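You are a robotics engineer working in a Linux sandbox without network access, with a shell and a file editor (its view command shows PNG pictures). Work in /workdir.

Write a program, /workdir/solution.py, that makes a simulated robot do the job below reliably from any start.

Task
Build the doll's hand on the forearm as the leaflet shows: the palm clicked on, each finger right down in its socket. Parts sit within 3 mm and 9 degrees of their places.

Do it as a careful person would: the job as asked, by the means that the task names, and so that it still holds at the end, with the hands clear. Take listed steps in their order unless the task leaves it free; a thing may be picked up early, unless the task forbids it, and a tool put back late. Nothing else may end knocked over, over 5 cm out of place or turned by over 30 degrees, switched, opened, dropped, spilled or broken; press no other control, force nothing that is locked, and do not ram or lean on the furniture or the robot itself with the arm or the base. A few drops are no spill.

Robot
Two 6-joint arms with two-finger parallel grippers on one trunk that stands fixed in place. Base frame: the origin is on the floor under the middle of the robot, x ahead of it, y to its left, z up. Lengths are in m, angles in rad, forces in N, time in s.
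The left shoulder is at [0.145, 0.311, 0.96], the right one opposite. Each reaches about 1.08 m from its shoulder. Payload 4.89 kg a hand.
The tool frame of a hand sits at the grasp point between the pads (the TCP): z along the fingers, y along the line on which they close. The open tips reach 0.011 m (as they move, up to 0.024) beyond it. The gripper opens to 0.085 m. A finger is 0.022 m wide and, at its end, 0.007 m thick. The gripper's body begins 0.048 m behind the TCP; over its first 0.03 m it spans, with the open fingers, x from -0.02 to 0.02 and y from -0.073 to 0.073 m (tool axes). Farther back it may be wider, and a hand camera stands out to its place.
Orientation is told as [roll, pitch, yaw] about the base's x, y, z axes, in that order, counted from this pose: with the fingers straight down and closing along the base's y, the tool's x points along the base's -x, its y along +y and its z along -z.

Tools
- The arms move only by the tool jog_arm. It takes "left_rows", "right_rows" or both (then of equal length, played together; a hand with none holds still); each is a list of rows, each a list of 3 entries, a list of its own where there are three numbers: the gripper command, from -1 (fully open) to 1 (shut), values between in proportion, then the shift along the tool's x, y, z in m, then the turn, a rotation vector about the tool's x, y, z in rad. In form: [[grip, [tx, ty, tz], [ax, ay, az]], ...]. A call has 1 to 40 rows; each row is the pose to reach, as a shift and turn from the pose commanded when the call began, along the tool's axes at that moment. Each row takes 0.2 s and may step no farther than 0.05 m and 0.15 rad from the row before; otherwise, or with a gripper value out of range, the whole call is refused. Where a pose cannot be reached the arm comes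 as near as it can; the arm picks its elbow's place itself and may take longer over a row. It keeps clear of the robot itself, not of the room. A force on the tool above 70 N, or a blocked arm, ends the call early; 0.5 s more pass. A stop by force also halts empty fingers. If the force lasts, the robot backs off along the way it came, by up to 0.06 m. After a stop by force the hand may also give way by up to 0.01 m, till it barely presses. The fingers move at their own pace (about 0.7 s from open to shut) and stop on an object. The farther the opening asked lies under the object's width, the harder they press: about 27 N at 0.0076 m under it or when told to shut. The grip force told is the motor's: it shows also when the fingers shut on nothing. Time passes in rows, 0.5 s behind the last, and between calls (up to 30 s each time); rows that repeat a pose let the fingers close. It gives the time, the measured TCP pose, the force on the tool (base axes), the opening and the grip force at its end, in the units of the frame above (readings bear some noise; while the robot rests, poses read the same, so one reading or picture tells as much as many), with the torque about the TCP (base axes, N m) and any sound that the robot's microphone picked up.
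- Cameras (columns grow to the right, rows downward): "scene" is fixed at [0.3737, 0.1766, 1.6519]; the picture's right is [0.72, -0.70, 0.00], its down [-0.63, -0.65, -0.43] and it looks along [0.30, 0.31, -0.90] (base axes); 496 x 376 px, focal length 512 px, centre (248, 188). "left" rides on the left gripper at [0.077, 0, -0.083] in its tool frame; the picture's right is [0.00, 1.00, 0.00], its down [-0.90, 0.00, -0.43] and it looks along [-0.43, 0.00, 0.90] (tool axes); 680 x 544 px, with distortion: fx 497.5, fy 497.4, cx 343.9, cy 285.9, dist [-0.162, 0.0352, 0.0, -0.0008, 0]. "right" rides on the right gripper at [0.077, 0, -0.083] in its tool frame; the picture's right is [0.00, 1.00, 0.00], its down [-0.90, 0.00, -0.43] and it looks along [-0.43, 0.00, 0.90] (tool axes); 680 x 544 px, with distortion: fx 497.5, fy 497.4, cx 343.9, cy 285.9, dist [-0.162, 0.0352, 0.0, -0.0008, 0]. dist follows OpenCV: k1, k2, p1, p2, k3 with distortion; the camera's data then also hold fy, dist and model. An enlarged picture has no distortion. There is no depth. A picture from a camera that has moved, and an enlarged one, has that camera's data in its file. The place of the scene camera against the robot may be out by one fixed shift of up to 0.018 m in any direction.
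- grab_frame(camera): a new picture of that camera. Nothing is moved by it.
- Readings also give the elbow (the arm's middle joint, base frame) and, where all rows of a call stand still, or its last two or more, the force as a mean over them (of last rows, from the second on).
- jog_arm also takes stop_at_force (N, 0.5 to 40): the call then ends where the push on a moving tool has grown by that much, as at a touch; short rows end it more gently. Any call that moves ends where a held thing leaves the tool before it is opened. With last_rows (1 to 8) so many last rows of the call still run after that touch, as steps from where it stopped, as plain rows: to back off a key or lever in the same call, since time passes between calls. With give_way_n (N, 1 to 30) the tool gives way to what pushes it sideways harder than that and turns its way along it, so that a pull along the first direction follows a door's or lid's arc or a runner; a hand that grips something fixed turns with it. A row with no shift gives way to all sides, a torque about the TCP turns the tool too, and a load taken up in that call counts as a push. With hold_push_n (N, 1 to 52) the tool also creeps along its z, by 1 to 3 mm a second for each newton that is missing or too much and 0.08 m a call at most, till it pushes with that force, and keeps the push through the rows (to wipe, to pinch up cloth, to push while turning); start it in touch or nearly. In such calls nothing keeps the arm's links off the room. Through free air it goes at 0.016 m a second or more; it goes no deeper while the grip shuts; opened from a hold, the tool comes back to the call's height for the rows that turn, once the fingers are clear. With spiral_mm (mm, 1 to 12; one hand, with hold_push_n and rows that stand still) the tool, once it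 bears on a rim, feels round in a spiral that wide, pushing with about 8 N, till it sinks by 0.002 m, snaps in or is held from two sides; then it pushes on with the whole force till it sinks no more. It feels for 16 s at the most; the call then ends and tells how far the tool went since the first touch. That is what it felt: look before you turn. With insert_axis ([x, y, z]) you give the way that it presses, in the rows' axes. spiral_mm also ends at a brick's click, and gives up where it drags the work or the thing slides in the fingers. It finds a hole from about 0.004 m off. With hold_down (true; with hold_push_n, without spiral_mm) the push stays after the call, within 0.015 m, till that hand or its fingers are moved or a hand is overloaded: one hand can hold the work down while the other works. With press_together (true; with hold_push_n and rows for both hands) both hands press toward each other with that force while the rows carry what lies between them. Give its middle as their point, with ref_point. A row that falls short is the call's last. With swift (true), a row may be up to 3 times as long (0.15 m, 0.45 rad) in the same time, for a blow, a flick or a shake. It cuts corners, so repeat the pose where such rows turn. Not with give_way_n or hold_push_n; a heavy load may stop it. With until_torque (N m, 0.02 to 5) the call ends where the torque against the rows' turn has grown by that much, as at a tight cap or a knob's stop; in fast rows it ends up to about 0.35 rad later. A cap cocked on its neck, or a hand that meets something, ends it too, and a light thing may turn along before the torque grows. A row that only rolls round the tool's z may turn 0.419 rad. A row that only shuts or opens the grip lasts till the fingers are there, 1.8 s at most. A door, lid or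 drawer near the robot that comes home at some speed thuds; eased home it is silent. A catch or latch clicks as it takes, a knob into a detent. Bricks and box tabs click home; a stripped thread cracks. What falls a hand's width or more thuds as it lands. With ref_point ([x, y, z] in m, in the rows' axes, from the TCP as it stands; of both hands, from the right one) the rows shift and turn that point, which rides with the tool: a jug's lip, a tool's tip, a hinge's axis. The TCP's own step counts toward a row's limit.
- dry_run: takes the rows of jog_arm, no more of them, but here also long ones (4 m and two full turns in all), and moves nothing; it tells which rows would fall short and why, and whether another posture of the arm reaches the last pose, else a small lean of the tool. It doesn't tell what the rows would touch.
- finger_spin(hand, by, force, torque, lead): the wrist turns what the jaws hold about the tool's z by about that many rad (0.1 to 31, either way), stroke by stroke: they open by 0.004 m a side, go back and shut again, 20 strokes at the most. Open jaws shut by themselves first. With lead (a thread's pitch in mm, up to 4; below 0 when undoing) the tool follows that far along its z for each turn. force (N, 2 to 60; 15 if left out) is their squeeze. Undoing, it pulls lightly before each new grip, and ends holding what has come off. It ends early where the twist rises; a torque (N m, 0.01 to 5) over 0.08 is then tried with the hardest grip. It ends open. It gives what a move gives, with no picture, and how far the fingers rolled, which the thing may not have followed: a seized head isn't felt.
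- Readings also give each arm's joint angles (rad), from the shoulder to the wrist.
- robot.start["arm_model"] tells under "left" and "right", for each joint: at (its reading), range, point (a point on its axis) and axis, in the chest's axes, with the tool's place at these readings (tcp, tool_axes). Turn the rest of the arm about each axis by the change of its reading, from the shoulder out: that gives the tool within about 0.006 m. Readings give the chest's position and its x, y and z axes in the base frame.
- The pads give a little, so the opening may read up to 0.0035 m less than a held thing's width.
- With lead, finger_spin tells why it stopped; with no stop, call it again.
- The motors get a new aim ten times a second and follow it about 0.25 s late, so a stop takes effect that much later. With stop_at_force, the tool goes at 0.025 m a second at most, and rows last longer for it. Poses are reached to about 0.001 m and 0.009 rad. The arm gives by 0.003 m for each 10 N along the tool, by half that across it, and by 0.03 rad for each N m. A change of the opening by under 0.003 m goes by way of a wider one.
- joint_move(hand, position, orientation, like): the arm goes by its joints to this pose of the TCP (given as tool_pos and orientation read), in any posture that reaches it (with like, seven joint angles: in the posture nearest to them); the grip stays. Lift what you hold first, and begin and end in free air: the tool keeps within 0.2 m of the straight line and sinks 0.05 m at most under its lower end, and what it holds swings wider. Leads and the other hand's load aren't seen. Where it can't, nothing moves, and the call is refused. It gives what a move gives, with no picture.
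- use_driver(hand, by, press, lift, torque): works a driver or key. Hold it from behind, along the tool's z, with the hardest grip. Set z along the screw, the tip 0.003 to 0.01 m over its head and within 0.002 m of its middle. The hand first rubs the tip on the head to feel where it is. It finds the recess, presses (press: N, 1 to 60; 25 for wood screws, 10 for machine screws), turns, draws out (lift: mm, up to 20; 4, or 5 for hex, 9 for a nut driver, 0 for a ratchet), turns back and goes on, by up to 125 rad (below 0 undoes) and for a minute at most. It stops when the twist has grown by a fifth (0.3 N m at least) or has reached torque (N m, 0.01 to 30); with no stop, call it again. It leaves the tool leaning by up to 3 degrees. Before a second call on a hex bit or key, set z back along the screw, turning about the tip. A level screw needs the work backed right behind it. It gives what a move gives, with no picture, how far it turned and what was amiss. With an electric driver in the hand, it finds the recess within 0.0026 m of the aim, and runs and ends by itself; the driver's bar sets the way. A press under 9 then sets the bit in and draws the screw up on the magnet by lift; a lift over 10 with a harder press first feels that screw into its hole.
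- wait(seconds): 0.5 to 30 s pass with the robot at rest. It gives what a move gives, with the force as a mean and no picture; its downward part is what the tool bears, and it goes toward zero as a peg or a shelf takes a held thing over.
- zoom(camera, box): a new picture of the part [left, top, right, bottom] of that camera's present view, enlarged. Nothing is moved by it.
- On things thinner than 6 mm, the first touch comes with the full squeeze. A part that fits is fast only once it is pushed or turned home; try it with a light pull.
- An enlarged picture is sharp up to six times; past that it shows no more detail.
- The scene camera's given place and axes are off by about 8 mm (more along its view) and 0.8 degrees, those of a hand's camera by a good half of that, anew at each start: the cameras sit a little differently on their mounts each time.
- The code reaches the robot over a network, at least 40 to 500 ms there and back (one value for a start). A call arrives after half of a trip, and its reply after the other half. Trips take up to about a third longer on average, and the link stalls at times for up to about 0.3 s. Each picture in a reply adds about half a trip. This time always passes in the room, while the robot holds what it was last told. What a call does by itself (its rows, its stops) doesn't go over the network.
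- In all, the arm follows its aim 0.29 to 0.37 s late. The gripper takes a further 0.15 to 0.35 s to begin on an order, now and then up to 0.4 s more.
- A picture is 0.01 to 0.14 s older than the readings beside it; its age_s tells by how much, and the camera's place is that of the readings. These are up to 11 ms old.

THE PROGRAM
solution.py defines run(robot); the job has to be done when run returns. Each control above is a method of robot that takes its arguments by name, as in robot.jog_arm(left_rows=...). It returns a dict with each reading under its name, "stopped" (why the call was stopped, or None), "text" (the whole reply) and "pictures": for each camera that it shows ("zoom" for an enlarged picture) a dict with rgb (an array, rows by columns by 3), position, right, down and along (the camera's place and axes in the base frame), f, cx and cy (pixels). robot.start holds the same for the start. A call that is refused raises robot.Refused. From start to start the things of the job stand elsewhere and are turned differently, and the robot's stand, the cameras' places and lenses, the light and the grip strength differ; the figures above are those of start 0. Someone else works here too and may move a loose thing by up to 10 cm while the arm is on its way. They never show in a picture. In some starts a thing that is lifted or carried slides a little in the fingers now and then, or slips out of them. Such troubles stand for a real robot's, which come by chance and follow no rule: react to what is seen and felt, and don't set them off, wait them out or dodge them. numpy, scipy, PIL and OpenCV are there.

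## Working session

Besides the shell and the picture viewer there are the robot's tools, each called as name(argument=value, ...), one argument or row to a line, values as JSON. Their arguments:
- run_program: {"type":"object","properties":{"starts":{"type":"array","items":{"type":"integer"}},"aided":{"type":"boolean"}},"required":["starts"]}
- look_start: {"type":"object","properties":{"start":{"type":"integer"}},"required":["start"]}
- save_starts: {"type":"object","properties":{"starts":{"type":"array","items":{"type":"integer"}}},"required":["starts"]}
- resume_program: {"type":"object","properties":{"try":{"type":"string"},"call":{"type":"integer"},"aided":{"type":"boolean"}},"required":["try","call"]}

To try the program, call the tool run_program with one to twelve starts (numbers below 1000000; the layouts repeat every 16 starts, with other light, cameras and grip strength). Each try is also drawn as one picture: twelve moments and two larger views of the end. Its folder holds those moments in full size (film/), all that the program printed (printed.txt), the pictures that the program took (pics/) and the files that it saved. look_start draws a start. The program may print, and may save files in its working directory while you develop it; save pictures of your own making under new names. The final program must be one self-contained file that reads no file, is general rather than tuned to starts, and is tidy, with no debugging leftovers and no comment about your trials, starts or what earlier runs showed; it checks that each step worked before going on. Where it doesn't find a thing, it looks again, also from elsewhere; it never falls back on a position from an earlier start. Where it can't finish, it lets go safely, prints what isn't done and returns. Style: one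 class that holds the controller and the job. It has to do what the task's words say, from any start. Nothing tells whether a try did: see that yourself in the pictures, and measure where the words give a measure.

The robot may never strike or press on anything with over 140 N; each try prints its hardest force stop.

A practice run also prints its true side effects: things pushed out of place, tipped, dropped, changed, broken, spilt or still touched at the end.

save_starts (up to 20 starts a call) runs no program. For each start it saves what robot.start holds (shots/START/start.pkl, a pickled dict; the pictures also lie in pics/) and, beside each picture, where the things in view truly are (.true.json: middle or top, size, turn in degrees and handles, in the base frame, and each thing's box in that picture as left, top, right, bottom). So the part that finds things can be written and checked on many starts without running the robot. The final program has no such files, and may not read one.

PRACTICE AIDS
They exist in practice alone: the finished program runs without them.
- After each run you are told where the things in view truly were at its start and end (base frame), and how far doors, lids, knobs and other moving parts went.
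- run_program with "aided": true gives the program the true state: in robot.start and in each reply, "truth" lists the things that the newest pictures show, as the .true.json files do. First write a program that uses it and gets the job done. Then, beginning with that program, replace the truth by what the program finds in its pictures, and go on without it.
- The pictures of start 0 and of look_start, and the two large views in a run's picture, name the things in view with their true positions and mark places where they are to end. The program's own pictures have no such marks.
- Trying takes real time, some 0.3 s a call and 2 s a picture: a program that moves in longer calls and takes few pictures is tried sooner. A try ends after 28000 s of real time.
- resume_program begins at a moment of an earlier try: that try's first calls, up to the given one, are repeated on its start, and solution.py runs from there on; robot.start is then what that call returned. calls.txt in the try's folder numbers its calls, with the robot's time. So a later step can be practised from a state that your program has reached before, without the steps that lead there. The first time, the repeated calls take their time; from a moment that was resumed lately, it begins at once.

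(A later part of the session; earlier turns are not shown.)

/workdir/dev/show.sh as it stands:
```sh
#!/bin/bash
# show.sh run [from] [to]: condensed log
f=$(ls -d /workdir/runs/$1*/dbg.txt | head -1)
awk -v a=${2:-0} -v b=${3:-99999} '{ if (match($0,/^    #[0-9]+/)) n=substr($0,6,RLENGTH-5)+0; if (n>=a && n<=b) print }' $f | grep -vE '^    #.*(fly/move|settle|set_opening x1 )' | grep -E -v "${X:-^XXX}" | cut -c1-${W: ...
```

```bash
cd /workdir; W=260 X='^        |track_stand|take_stock|PIC|follow_stand|TEXT' dev/show.sh 025_start34 266 300; echo ......; W=260 X='^        |track_stand|take_stock|PIC|follow_stand|TEXT' dev/show.sh 025_start41 128 275 | grep -v '^    #.*creep.*6}  $'
```

```text
  inspect [0.7s] green finger [-0.2  0.6  0.6] tilt 90 yaw -165 (true 90 -75 age 0)
  plan [1.9s] direct False awk False leeway 0.002 cost 10.3 opening 60 in part [18.6  8.5 25. ] z [-1.0, 0.0, -0.0] take [15.8 -0.   0.  89.5] put [21.7 -0.   0.  38.3]
    #274 t=719 grasp/fly/creep/move x22 at [641.3 448.5 793.7] rpy [  0.  -0. 105.] err [-1.9  0.8 -0.5] [-0. -5. -1.] F [0.2, -0.6, -0.2] op 0.0603 {'stop_at_force': 6}  
    #276 t=721 grasp/creep/move x4 at [642.3 446.3 783.1] rpy [  0.  -0. 105.] err [-0.4  0.2  0.1] [-0. -5. -1.] F [-0.7, -0.2, -0.1] op 0.0603 {'stop_at_force': 6}  
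    #277 t=724 grasp/creep/move x6 at [643.5 445.2 753.5] rpy [  0.   0. 105.] err [ 1.  -0.7 -0.3] [-4.  3. -1.] F [0.2, -0.2, -0.9] op 0.0603 {'stop_at_force': 6}  
    #278 t=726 grasp/set_opening x4 at [643.4 445.1 753.5] rpy [  0.   0. 105.] err [ 0.8 -0.4 -0.2] [-3.  2. -1.] F [-0.4, -0.5, 0.5] op 0.0502   
  grasp [0.1s] op 50.2 [ 0.3 -1.1 -1.4] tilt 90 yaw 52 (true 89 -74 age 0)
    #279 t=729 lift/move x7 at [642.4 445.1 774.1] rpy [  0.   0. 105.] err [ 0.3  0.7 -0.8] [-2.  2. -1.] F [1.1, -0.5, 0.8] op 0.0502   
    #282 t=741 set_down/fly/creep/move x24 at [676.4 546.6 805.8] rpy [ 0. -0. 60.] err [  0.2  -0.2 -32.4] [-3. -4.  2.] F [0.8, 0.1, 0.9] op 0.0502 {'stop_at_force': 6} stopped in row 19 (left hand): the force on the tool changed by as much as was aske
    #283 t=744 set_down/fly/creep/move x9 at [675.  546.9 939.7] rpy [-0.  0. 60.] err [0.7 1.2 0.3] [1. 2. 2.] F [0.0, 0.9, -0.2] op 0.0502   
  SETBACK something is in the way
    #285 t=755 set_down/fly/creep/move x27 at [614.1 436.3 783.7] rpy [ -0.   1. 105.] err [  0.8   0.1 -30.2] [ 2. 14.  1.] F [0.5, -1.0, 0.2] op 0.0502 {'stop_at_force': 6} stopped in row 22 (left hand): the force on the tool changed by as much as was asked;
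    #286 t=759 set_down/fly/creep/move x11 at [613.8 436.2 941. ] rpy [  0.  -0. 105.] err [ 0.8  0.4 -1.1] [-2. -8.  1.] F [0.3, 0.8, 0.6] op 0.0502   
  SETBACK something is in the way
    #288 t=768 set_down/fly/creep/move x27 at [614.7 437.3 785.1] rpy [  0.  -0. 105.] err [ -0.   -0.8 -31.6] [-0. -4.  2.] F [-0.3, -1.8, 1.8] op 0.0502 {'stop_at_force': 6} stopped in row 21 (left hand): the force on the tool changed by as much as was asked
    #289 t=771 set_down/fly/creep/move x11 at [612.5 437.1 939.5] rpy [  0.  -1. 105.] err [-0.4  1.4  0.4] [-2. -9.  1.] F [0.7, 0.0, 0.5] op 0.0502   
  SETBACK something is in the way
===== green finger
  inspect [0.2s] green finger None
......
    #128 t=299 set_down/let_go x6 at [600.5 269.1 823.3] rpy [ 0.  2. 60.] err [-0.1  0.6  0.2] [-2.  2.  2.] F [0.5, -0.1, 0.8] op 0.0647   
===== palm
  inspect [1.8s] palm [0.7 0.1 0.8] tilt 96 yaw 149 (true 93 150 age 0)
  plan [0.2s] direct False awk False leeway 0.002 cost 14.9 opening 60 in part [ -2.  -16.9  24. ] z [-0.0, 1.0, -0.0] take [-4.7 -4.6  4.2 18.8] put [-2.7 -0.  -0.  47.7]
    #140 t=324 grasp/set_opening x4 at [603.8 261.  764.5] rpy [ 3. -6. 15.] err [-0.8  0.1 -0.5] [-0. -3. -0.] F [0.5, -0.6, -1.2] op 0.0527   
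    #141 t=326 grasp/let_go/set_opening x3 at [603.8 261.  764.5] rpy [ 3. -6. 15.] err [-0.6  0.1 -0.4] [-0. -2. -0.] F [-0.1, -0.3, 0.2] op 0.0605   
    #142 t=328 grasp/let_go x6 at [598.2 256.2 821.9] rpy [ 3. -6. 15.] err [ 0.4 -0.6 -0.1] [-0. -2. -0.] F [-0.9, -0.1, -0.4] op 0.0605   
  SETBACK the gripper missed the palm
===== palm
  inspect [3.1s] palm [0.9 0.1 0.4] tilt 97 yaw 150 (true 93 150 age 0)
  plan [0.1s] direct False awk True leeway 0.002 cost 12.9 opening 64 in part [  4.5 -16.2  22. ] z [-0.0, 1.0, -0.0] take [-4.3 -5.4  4.7 64.1] put [-2.4 -0.  -0.  62.4]
  make_room [0.0s] slid 0.0 0.0
    #156 t=357 grasp/set_opening x4 at [600.1 266.6 762.5] rpy [-3. -7. 59.] err [-0.  -0.  -0.3] [1. 1. 8.] F [0.5, -0.8, -0.8] op 0.0542   
  grasp [0.1s] op 54.2 [ 0.9  0.  -0.5] tilt 97 yaw 148 (true 93 150 age 0)
    #157 t=360 lift/move x7 at [599.  266.4 782.1] rpy [-3. -7. 59.] err [0.8 0.8 0. ] [3. 1. 6.] F [0.6, 0.2, -0.5] op 0.0542   
  track_held [0.1s] q [0.65, 0.65, 0.12] in hand [-21.3  -3.5  15.8] moved [ 0.3  0.8 -0.9] [ 0.2  1.5 -0.7] vs truth [-0.2  0.6 -0. ] tilt 88 yaw 151 (true 87 151 age 0)
    #163 t=372 set_down/move x8 at [592.4 252.1 762.6] rpy [ 0. -2. 59.] err [15.7 -0.4 -0.3] [ 0. -2. -2.] F [-0.4, 0.7, 0.2] op 0.0542 {'stop_at_force': 4} stopped in row 3 (left hand): the force on the tool changed by as much as was asked; the command
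    #164 t=374 set_down/let_go/set_opening x3 at [592.5 252.  762.6] rpy [ 0. -2. 59.] err [ 0.  -0.1 -0. ] [-0.  0.  0.] F [-0.3, -0.6, 0.9] op 0.0642   
    #165 t=376 set_down/let_go x6 at [592.1 249.9 819.2] rpy [ 0. -2. 59.] err [ 0.5 -0.7  1.4] [-0.  0.  0.] F [0.4, -0.6, -0.2] op 0.0642   
===== palm
  inspect [3.4s] palm [0.  0.2 1.2] tilt 95 yaw 150 (true 93 150 age 0)
  plan [0.1s] direct True awk True leeway 0.002 cost 12.2 opening 64 in part [  4.5 -15.6  26.2] z [0.0, 0.97, -0.26] take [ -12.1   -8.    18.  -109.3] put [ 22.8 -72.5 -30.4  -9. ]
  make_room [0.0s] slid 0.0 0.0
    #177 t=407 grasp/set_opening x4 at [588.6 246.8 762.5] rpy [   2.   20. -120.] err [-0.   0.2  0. ] [-2.  1. -2.] F [-0.6, -0.2, 0.4] op 0.0545   
  grasp [0.1s] op 54.5 [0.4 0.1 0.2] tilt 95 yaw 150 (true 93 150 age 0)
    #178 t=409 lift/move x7 at [587.7 247.7 782.8] rpy [   2.   20. -120.] err [ 0.4 -1.  -0.2] [-3.  1. -1.] F [0.3, 0.0, 0.2] op 0.0545   
  track_held [0.0s] q [0.64, 0.64, 0.65] in hand [21.2  4.5 23.2] moved [ 0.2 -0.1  1. ] [-0.1 -0.7  0.2] vs truth [-0.1 -0.1 -0.3] tilt 76 yaw -89 (true 75 -89 age 0)
  track_held [0.1s] q [0.3, 0.15, 0.12] in hand [21.   4.4 22.8] moved [ 0.6 -0.1  0.2] [-0.  -2.   0.1] vs truth [-0.1  0.6 -0.7] tilt 1 yaw -99 (true 1 -99 age 0)
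    #188 t=436 insert/push_home x28 at [639.  387.7 847.1] rpy [ -1. -78.  -8.] err [19.5 -0.2  5.1] [ 17. -80.   1.] F [-2.3, 1.5, 17.7] op 0.0545 {'hold_push_n': 18, 'give_way_n': 1}  snap
  push_home [0.0s] True at [ 0.6  1.3 -0.8] snap
    #189 t=438 let_go/set_opening x3 at [639.  387.7 847.1] rpy [ -2. -77.  -8.] err [-0.  0.  0.] [ 1.  1. -1.] F [1.2, 0.4, 0.2] op 0.0638   
    #190 t=440 let_go x6 at [584.1 398.4 854.4] rpy [ -3. -77.  -6.] err [5.  1.4 1.8] [ 1.  8. -7.] F [-0.1, 0.5, 0.0] op 0.0638   
  check [0.1s] 
===== pink finger
  inspect [1.0s] pink finger [ 0.4  0.1 -0.1] tilt 0 yaw 32 (true 0 -93 age 0)
  plan [0.0s] direct True awk False leeway 0.002 cost 3.0 opening 17.7 in part [ 0.  0. 51.] z [0.0, 0.0, -1.0] take [18.   0.  -0.  13.5] put [ 20.4  10.6 -18.2  44.1]
    #205 t=472 grasp/set_opening x4 at [658.7 475.  788.6] rpy [ 0.  0. 31.] err [ 0.3  0.1 -0.6] [-2.  2. -1.] F [-0.2, 0.0, 0.2] op 0.0077   
  grasp [0.1s] op 7.7 [-0.   0.2 -0.1] tilt 0 yaw 31 (true 1 -93 age 0)
    #206 t=474 lift/move x7 at [658.5 475.  808.7] rpy [ 0.  0. 31.] err [ 0.4  0.1 -0.5] [-1.  1. -1.] F [-0.8, 0.4, 0.1] op 0.0077   
    #207 t=476 move x5 at [658.9 474.  947.1] rpy [ 0.  0. 31.] err [ 0.6 -0.9  0.2] [-1.  1. -1.] F [-0.5, 0.1, 0.6] op 0.0077   
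    #208 t=478 move x4 at [671.1 445.6 948.2] rpy [-0.  1. 47.] err [ 0.9 -1.1 -0.9] [-1. -2. -2.] F [-1.0, 0.0, 0.2] op 0.0077   
    #209 t=480 build x4 at [671.2 445.7 948.1] rpy [-0.  1. 47.] err [ 0.7 -1.1 -0.8] [-0. -2. -2.] F [0.4, 0.1, 0.3] op 0.0179   thud
  SETBACK DROP the pink finger
===== pink finger
  check [0.2s] 
  inspect [0.8s] pink finger [ 0.4 -0.7  0.9] tilt 90 yaw 162 (true 90 72 age 0)
  plan [4.9s] None
    #226 t=526 make_room/slide/set_opening x4 at [642.2 384.4 782.8] rpy [  1. -60.  20.] err [-0.1  0.1  0.2] [ 0.  1. -1.] F [-1.2, -0.2, -0.4] op 0.0339   
    #227 t=530 make_room/slide/move x15 at [634.3 347.2 783. ] rpy [  0. -60.  21.] err [0.4 0.8 1.8] [-7.  3. -1.] F [0.1, 4.4, 0.3] op 0.0339 {'stop_at_force': 25}  
    #228 t=532 make_room/slide/let_go/set_opening x3 at [634.2 347.2 783. ] rpy [  0. -60.  21.] err [ 0.   0.  -0.1] [-2.  0. -1.] F [0.3, -0.2, 0.4] op 0.0433   
    #229 t=534 make_room/slide/let_go x6 at [588.3 327.2 811.5] rpy [  0. -60.  21.] err [ 0.6 -1.7  0.4] [-1.  0. -1.] F [0.2, -0.1, -0.6] op 0.0433   
  make_room [0.7s] slid [ -9.4 -37.4   0. ] 0.0
===== pink finger
  inspect [0.9s] pink finger [0.6 0.1 0.9] tilt 90 yaw 162 (true 90 72 age 0)
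  plan [2.7s] direct False awk False leeway 0.002 cost 9.0 opening 52 in part [19.1 -0.  21. ] z [-1.0, 0.0, -0.0] take [15.2 -0.   0.  56.6] put [-3.1 -0.   0.  63.1]
    #243 t=566 grasp/set_opening x4 at [646.7 441.4 753.1] rpy [-0. -0. 72.] err [0.1 0.1 0.6] [ 2. -2.  0.] F [0.2, -0.2, -0.4] op 0.0421   
  grasp [0.1s] op 42.1 [-0.2 -0.4  0.9] tilt 90 yaw -142 (true 89 66 age 0)
    #244 t=569 lift/move x7 at [646.4 441.2 773.2] rpy [-0. -0. 72.] err [0.4 0.3 0.3] [ 1. -2.  0.] F [0.0, -0.8, -0.3] op 0.0421   
  track_held [0.0s] q [0.78, 0.78, 0.07] in hand [ -0.1 -20.6  18.4] moved [-0.1  0.4 -0.7] [-0.1  0.   0.1] vs truth [-0.9 -0.2  0.5] tilt 90 yaw -169 (true 89 55 age 0)
    #249 t=582 set_down/creep/move x4 at [582.9 268.2 761.3] rpy [-0. -0. 60.] err [ 0.4  8.3 -0.1] [ 2. -2.  0.] F [-0.6, 0.3, 0.0] op 0.0421 {'stop_at_force': 6} stopped in row 2 (left hand): the force on the tool changed by as much as was asked; the c
    #250 t=583 set_down/creep/move x1 at [577.9 270.7 762.1] rpy [-0. -0. 60.] err [-0.5 -0.4 -0.2] [-1. -0. -2.] F [-0.5, 1.1, -0.6] op 0.0421   
  SETBACK something is in the way
    #253 t=594 set_down/fly/creep/move x24 at [617.1 451.4 753.1] rpy [ 0.  0. 72.] err [-0.2  1.8  0.2] [-8.  4. -0.] F [-0.2, 0.3, 1.2] op 0.0421 {'stop_at_force': 6} stopped in row 24 (left hand): the force on the tool changed by as much as was asked; the c
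  track_held [0.1s] q [0.86, 0.86, 0.09] in hand [ -0.  -20.5  18.2] moved [-0.1  0.4 -0.9] [-0.2  0.   0.2] vs truth [-1.4 -0.4  1. ] tilt 89 yaw 5 (true 88 65 age 0)
    #255 t=596 set_down/creep/move x5 at [623.9 448.4 753.3] rpy [ 0.  0. 72.] err [ 0.5  9.4 -0.3] [-7.  2.  1.] F [0.1, -1.1, 0.2] op 0.0421 {'stop_at_force': 6} stopped in row 3 (left hand): the force on the tool changed by as much as was asked; the command
    #256 t=597 set_down/creep/move x1 at [618.1 451.3 753. ] rpy [ 0.  0. 72.] err [-0.2 -1.   0.1] [ 6. -4. -0.] F [1.7, -0.5, 2.2] op 0.0421   
  SETBACK something is in the way
  track_held [0.0s] q [0.86, 0.86, 0.86] in hand [ -0.  -20.5  18.4] moved [-0.1  0.5 -0.7] [-0.3  0.   0.3] vs truth [-0.5 -0.1  0.9] tilt 90 yaw 143 (true 89 68 age 0)
    #261 t=610 set_down/creep/move x4 at [623.2 449.6 753. ] rpy [-1.  0. 72.] err [-0.4 10.5  0.1] [5. 1. 2.] F [1.3, -0.3, 1.5] op 0.0421 {'stop_at_force': 6} stopped in row 2 (left hand): the force on the tool changed by as much as was asked; the commanded 
    #262 t=611 set_down/creep/move x1 at [618.6 451.1 752.9] rpy [-0. -0. 72.] err [-0.3  0.3  0.1] [-1. -5.  1.] F [0.4, -0.7, 0.5] op 0.0421   
  SETBACK something is in the way
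===== pink finger
  inspect [0.3s] pink finger None
```

```bash
cd /workdir; W=200 X='^        |track_stand|take_stock|PIC|follow_stand|TEXT|set_opening|let_go x6|lift/' dev/show.sh 025_start33 75 200 | grep -v '^    #.*creep.*6}  $' | head -40; echo .....; grep -nE "thud|snap|pop|SETBACK|=====" runs/025_start41/dbg.txt | awk -F: '$1>560' | cut -c1-210 | head -16
```

```text
  grasp [0.1s] op 16.4 [ 1.1 -0.5 -1. ] tilt 0 yaw 159 (true 0 159 age 0)
    #79 t=169 move x4 at [668.7 170.1 913. ] rpy [ -0.  -0. -21.] err [-1.7  0.8  0.1] [ 0.  1. -0.] F [-0.4, 0.5, -0.4] op 0.0164   
    #80 t=171 move x6 at [660.  255.9 919.2] rpy [-1.  1. 11.] err [-1.4  0.9  0.4] [3. 4. 0.] F [0.6, -0.7, 0.3] op 0.0164   
    #81 t=172 build x4 at [660.  255.8 919.1] rpy [-1.  1. 11.] err [-1.4  0.8  0.5] [3. 4. 0.] F [0.2, 0.1, -1.4] op 0.026   thud
  SETBACK DROP the palm
===== palm
  check [0.1s] 
  inspect [0.6s] palm None
  inspect [2.2s] palm [ 0.5  0.2 -0.4] tilt 96 yaw -123 (true 97 -123 age 0)
  plan [0.1s] None
    #102 t=226 make_room/slide/move x15 at [574.6 354.  784.3] rpy [ -0. -60.  -3.] err [-0.8 -2.2  1.4] [ 4. -7.  1.] F [5.0, -5.2, 6.0] op 0.0339 {'stop_at_force': 25}  
  make_room [0.4s] slid [-33.1  17.7   0. ] 0.0
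===== palm
  inspect [2.1s] palm [ 0.4  0.3 -0.9] tilt 97 yaw -122 (true 98 -123 age 0)
  plan [0.2s] direct False awk False leeway 0.002 cost 13.2 opening 58 in part [ 7.5 16.6 24. ] z [-0.26, -0.97, 0.0] take [-0.4 -7.1 -1.1 59.9] put [ -9.4 -11.7   9.5  38.4]
  grasp [0.1s] op 48.3 [ 0.6  1.  -1. ] tilt 96 yaw -123 (true 96 -123 age 0)
  track_held [0.1s] q [0.77, 0.77, 0.76] in hand [ -4.1 -24.4  18.1] moved [-1.7 -0.5 -0.1] [-0.3  1.7 -0.2] vs truth [ 0.7  0.2 -0.9] tilt 90 yaw -149 (true 90 -150 age 0)
    #125 t=275 set_down/move x8 at [595.8 235.3 764. ] rpy [ -0. -17.  30.] err [-0.3  0.5 -0.4] [-2.  2.  0.] F [-0.1, -0.5, 0.3] op 0.0483 {'stop_at_force': 4}  
===== palm
  inspect [3.9s] palm [ 0.3 -0.6  0.9] tilt 94 yaw -150 (true 93 -150 age 0)
  plan [0.2s] direct False awk False leeway 0.002 cost 11.9 opening 57 in part [ 0.  17.4 41. ] z [-0.0, -1.0, -0.0] take [ -2.5  -4.   -2.2 -57.9] put [-5.1  0.   0.  35.1]
  grasp [0.1s] op 47.5 [ 0.4 -0.6  1. ] tilt 94 yaw -150 (true 93 -150 age 0)
  track_held [0.1s] q [0.64, 0.64, 0.11] in hand [-41.1   0.6  20.6] moved [-0.4  0.2  2.5] [ 0.2  1.  -0.6] vs truth [-0.2  0.7 -1.6] tilt 89 yaw -60 (true 89 -61 age 0)
    #145 t=320 set_down/creep/move x4 at [539.3 231.8 766.6] rpy [ 0. -1. 30.] err [ 4.9 -0.6  0.7] [-2.  8. -8.] F [1.0, 0.1, -0.2] op 0.0472 {'stop_at_force': 6} stopped in row 3 (left hand): 
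    #146 t=321 set_down/creep/move x1 at [529.9 229.3 766.6] rpy [ 0. -0. 30.] err [ 0.2  0.3 -0.1] [ 0. -0.  0.] F [-0.3, 0.0, 1.0] op 0.0472   
  SETBACK something is in the way
    #149 t=333 set_down/fly/creep/move x20 at [579.1 279.9 777.5] rpy [  2.  -5. -61.] err [ -3.    1.4 -13.6] [ 5. -1.  2.] F [0.4, 0.7, 1.1] op 0.0472 {'stop_at_force': 6} stopped in row 18 (left ha
    #150 t=335 set_down/fly/creep/move x8 at [575.4 281.8 894.6] rpy [  3.  -5. -61.] err [ 1.6 -1.5  0.2] [-3.  3.  4.] F [1.0, 0.6, -1.4] op 0.0472   
  SETBACK something is in the way
    #152 t=342 set_down/fly/creep/move x19 at [576.6 283.  777.2] rpy [  3.  -5. -61.] err [  0.9   0.7 -13.7] [-6.  3.  2.] F [-0.9, -0.4, 1.1] op 0.0472 {'stop_at_force': 6} stopped in row 17 (left 
    #153 t=344 set_down/fly/creep/move x8 at [576.2 280.4 893.1] rpy [  2.  -5. -60.] err [-0.  -1.5 -0.4] [ 1. -2. -7.] F [0.0, -0.5, 0.1] op 0.0472   
  SETBACK something is in the way
===== palm
  inspect [0.3s] palm None
  inspect [0.2s] palm None
  inspect [2.0s] palm None
  inspect [0.2s] palm None
  inspect [0.2s] palm None
  inspect [0.2s] palm None
  inspect [0.2s] palm None
.....
1254:===== red finger
1277:  SETBACK something is in the way
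1292:===== red finger
1319:    #440 t=968 build x4 at [694.8 457.6 944.4] rpy [-0.  0. 10.] err [ 0.1  0.3 -0.3] [0. 2. 0.] F [-0.7, 0.1, -0.1] op 0.0194   thud
1320:  SETBACK DROP the red finger
1325:===== red finger
1386:    #470 t=1057 build/insert/creep/move x4 at [619.3 301.9 877.3] rpy [-53.  33. 137.] err [-7.7 -0.1  7. ] [-1. 29. -4.] F [-1.3, -8.1, 4.0] op 0.0096 {'stop_at_force': 6} stopped in row 2 (left hand): th
1388:  SETBACK something is in the way
1390:    #473 t=1065 set_down/fly/move/move x24 at [617.6 390.6 930.6] rpy [-40. -23.  76.] err [-1.2  1.4  0.6] [-13. -10.   0.] F [-0.4, 0.2, -0.1] op 0.0096   thud
1418:  SETBACK the stand is nowhere to be seen
1437:  SETBACK the stand is nowhere to be seen
1438:===== red finger
1487:  SETBACK the stand is nowhere to be seen
1515:  SETBACK the stand is nowhere to be seen
1534:  SETBACK the stand is nowhere to be seen
1535:===== red finger
```

```bash
cd /workdir; sed -n 1345,1392p runs/025_start41/dbg.txt | grep -v "^        " | cut -c1-250 | sed 's/build\///g'; cd dev; grep -n "PIC" ../runs/025_start41/dbg.txt | awk -F: '$1>1345 && $1<1400' | cut -c1-80
```

```text
    #449 t=983 locate/inspect/look_twice/fly/move x6 at [615.7 508.1 930.2] rpy [ 0.  5. 23.] err [ 1.2  0.9 -0.4] [-0. -3.  3.] F [-0.1, 0.4, 0.6] op 0.0851   
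    #450 t=983 PIC[147] locate/inspect/look_twice
  take_stock [0.1s] 
  inspect [0.8s] red finger [-0.9  0.1  0.8] tilt 90 yaw 169 (true 90 -101 age 0)
  plan [3.5s] direct True awk True leeway 0.002 cost 7.8 opening 19.4 in part [21.3  0.  41.3] z [-0.71, 0.0, -0.71] take [ 28.6 -37.5 -26.9 -30.5] put [-10.3 -52.4  30.6 149.6]
  make_room [0.0s] slid [ -9.4 -37.4   0. ] 0.0
    #451 t=989 grasp/set_opening x1 at [615.7 507.9 930.2] rpy [ 0.  5. 23.] err [ 0.1 -0.2  0. ] [ 0.  0. -0.] F [0.6, -0.5, 0.8] op 0.0194   
    #452 t=993 grasp/fly/move x16 at [623.1 471.2 923.5] rpy [  0. -45. -11.] err [ 0.6 -0.6  0.2] [-3.  3.  0.] F [0.2, 0.4, -0.6] op 0.0194   
    #453 t=999 grasp/fly/creep/move x18 at [623.  471.5 805.1] rpy [  0. -45. -11.] err [ 0.5 -0.3 -0.1] [-3.  3. -1.] F [0.3, -0.1, 0.8] op 0.0194 {'stop_at_force': 6}  
    #454 t=999 PIC[148] grasp
    #455 t=1001 grasp/creep/move x4 at [628.7 470.6 797.7] rpy [  0. -45. -12.] err [0.  0.  0.7] [0. 6. 1.] F [-0.3, 0.1, 0.3] op 0.0194 {'stop_at_force': 6}  
    #456 t=1004 grasp/creep/move x6 at [647.8 465.9 776.6] rpy [  0. -45. -12.] err [ 1.1 -0.8 -0.5] [0. 6. 1.] F [-0.2, -0.4, 0.1] op 0.0194 {'stop_at_force': 6}  
    #457 t=1006 grasp/set_opening x4 at [647.8 465.9 776.7] rpy [  0. -45. -12.] err [ 0.7 -0.6 -0.4] [0. 5. 1.] F [1.0, -0.4, 1.1] op 0.0096   
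  grasp [0.1s] op 9.6 [-3.4  0.4  0.6] tilt 90 yaw -19 (true 89 -99 age 0)
    #458 t=1008 lift/move x7 at [648.8 465.2 796.6] rpy [  0. -45. -12.] err [-0.2 -0.9  0.5] [1. 4. 1.] F [0.7, 0.3, -0.2] op 0.0096   
    #459 t=1010 insert/look_over_stand/fly/move x5 at [650.  465.6 942.2] rpy [  0. -45. -12.] err [-1.4 -0.3  0.9] [0. 2. 1.] F [0.4, -0.4, -0.5] op 0.0096   
    #460 t=1015 insert/look_over_stand/fly/move/move x23 at [632.4 424.9 940.3] rpy [-24.   2.  76.] err [-0.6  0.5  0.9] [ 1.  2. -1.] F [0.0, -0.2, -0.8] op 0.0096   
    #461 t=1021 insert/look_over_stand/fly/move/move x23 at [615.8 381.8 940.9] rpy [ -0.   1. 160.] err [-0.2  0.7 -0.1] [ 2. -1. -1.] F [-0.1, 0.2, 0.8] op 0.0096   
    #462 t=1021 PIC[149] insert/look_over_stand
  track_held [0.0s] q [0.77, 0.77, 0.27] in hand [-15.2   0.1  45. ] moved [-1.   0.1  0.7] [-0. -0. -0.] vs truth [ 1.5 -0.2  3.1] tilt 44 yaw 160 (true 43 107 age 0)
  track_stand [0.1s] True q 0.76 [-0.6 -0.6  1.3] tilt 0 yaw -97 (true 0 -97 age 0)
    #463 t=1025 insert/fly/move x16 at [616.  269.9 941.8] rpy [-52.  32. 139.] err [ 0.5 -0.8 -0.2] [ 2. -1. -5.] F [-0.1, 0.5, -0.6] op 0.0096   
    #464 t=1028 insert/fly/creep/move x6 at [617.8 269.2 913. ] rpy [-52.  32. 139.] err [ 1.7 -0.   1.2] [ 2. -2. -6.] F [0.0, 0.3, -0.1] op 0.0096 {'stop_at_force': 6}  
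    #465 t=1030 insert/creep/move x7 at [617.4 295.8 884.4] rpy [-52.  32. 139.] err [-1.5 -0.5 -0.8] [-2.  2.  5.] F [0.0, 0.1, 0.8] op 0.0096 {'stop_at_force': 6}  
    #466 t=1030 PIC[150] insert
  track_held [0.0s] q [0.58, 0.58, 0.28] in hand [-15.1   0.4  45.5] moved [-1.   0.4  1.3] [-0.1  0.  -0. ] vs truth [-0.4 -2.   2.1] tilt 42 yaw 173 (true 42 136 age 0)
  track_stand [0.1s] True q 0.80 [ 0.1 -0.9  1.3] tilt 0 yaw -98 (true 0 -97 age 0)
    #467 t=1032 insert/creep/move x3 at [619.  297.5 881.6] rpy [-52.  32. 139.] err [-0.3  0.3  0. ] [ 2. -3.  2.] F [-0.2, 0.1, -0.4] op 0.0096 {'stop_at_force': 6}  
    #468 t=1039 insert/push_home x28 at [618.8 307.1 870.7] rpy [-54.  33. 136.] err [-11.5   0.5   9.2] [ 4. 46.  3.] F [-2.4, -6.0, 7.0] op 0.0096 {'hold_push_n': 9, 'give_way_n': 1}  
       TEXT t: 1038.6 |  [0.168, 0.668, 0.0, 2.281, 3.915, 2.073, 2.573]
    #469 t=1056 insert/push_home x28 at [617.8 305.3 874.1] rpy [-53.  33. 136.] err [ 2.3 -0.9 -3.1] [-18.  -1.   6.] F [-5.8, -5.4, 3.7] op 0.0096 {'hold_push_n': 9, 'spiral_mm': 2.5}  
       TEXT t: 1055.6 |  [0.166, 0.646, 0.0, 2.288, 3.889, 2.056, 2.571]
  push_home [0.0s] False at [0.6 0.1 6.1] 
    #470 t=1057 insert/creep/move x4 at [619.3 301.9 877.3] rpy [-53.  33. 137.] err [-7.7 -0.1  7. ] [-1. 29. -4.] F [-1.3, -8.1, 4.0] op 0.0096 {'stop_at_force': 6} stopped in row 2 (left hand): the force on the tool changed by as much as was
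    #471 t=1058 insert/creep/move x1 at [618.7 305.3 875.7] rpy [-53.  33. 136.] err [ 1.4 -1.2 -0.1] [10.  0. -3.] F [0.5, -7.8, 5.5] op 0.0096   
  SETBACK something is in the way
    #472 t=1059 set_down/fly/move x2 at [618.4 306.9 927.6] rpy [-53.  32. 137.] err [-2.6  1.3  3. ] [ 10. -14.  -2.] F [0.3, -0.3, -0.8] op 0.0096   
    #473 t=1065 set_down/fly/move/move x24 at [617.6 390.6 930.6] rpy [-40. -23.  76.] err [-1.2  1.4  0.6] [-13. -10.   0.] F [-0.4, 0.2, -0.1] op 0.0096   thud
    #474 t=1070 set_down/fly/move/move x24 at [616.8 474.3 930.9] rpy [  0. -45. -11.] err [ 1.5  1.6 -0.7] [-13.   6.  -6.] F [-0.7, 0.6, -1.2] op 0.0096   
    #475 t=1078 set_down/fly/creep/move x23 at [616.6 475.1 776.3] rpy [  0. -45. -11.] err [ 2.   2.4 -0.7] [-13.   6.  -6.] F [0.3, -0.4, 0.0] op 0.0096 {'stop_at_force': 6}  
1346:    #450 t=983 PIC[147] build/build/locate/inspect/look_twice
1362:    #454 t=999 PIC[148] build/build/grasp
1371:    #462 t=1021 PIC[149] build/build/insert/look_over_stand
1377:    #466 t=1030 PIC[150] build/build/insert
1393:    #476 t=1078 PIC[151] recover/set_down
```

```bash
cd /workdir; ls; ls dev; wc -l dev/core.py; ls runs 2>/dev/null | tail -30
```

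```text
dev
pics
runs
shots
solution.py
start0
v
a.py
brief.py
c1.py
c2.py
cases.pkl
core.py
core_017.py
core_018.py
core_019.py
d1.py
d2.py
d3.py
d4.py
e1.py
ed.py
g1.py
g2.py
g3.py
geo.py
h.py
h1.py
h2.py
h3.py
h4.py
h5.py
ins.sh
k.py
k1.py
k2.py
k3.py
k4.py
k5.py
k6.py
lib.py
m1.py
mk.sh
p1.py
p2.py
p3.py
p4.py
p5.py
p6.py
q1.py
res.py
sheet.py
show.sh
survey.py
t1.py
t2.py
t3.py
t4.py
t5.py
tail.py
vis.py
x_drag.py
x_drop.py
x_dry.py
x_ins.py
x_prof.py
x_res.py
x_short.py
1215 dev/core.py
017_start23
017_start27
018_start10
018_start11
018_start12
018_start13
018_start14
018_start15
018_start4
018_start5
018_start6
018_start7
018_start8
018_start9
019_start32
019_start33
019_start34
019_start35
019_start41
019_start43
020_start34
021_start34
022_start34
023_start34
024_start6
025_start32
025_start33
025_start34
025_start35
025_start41
```

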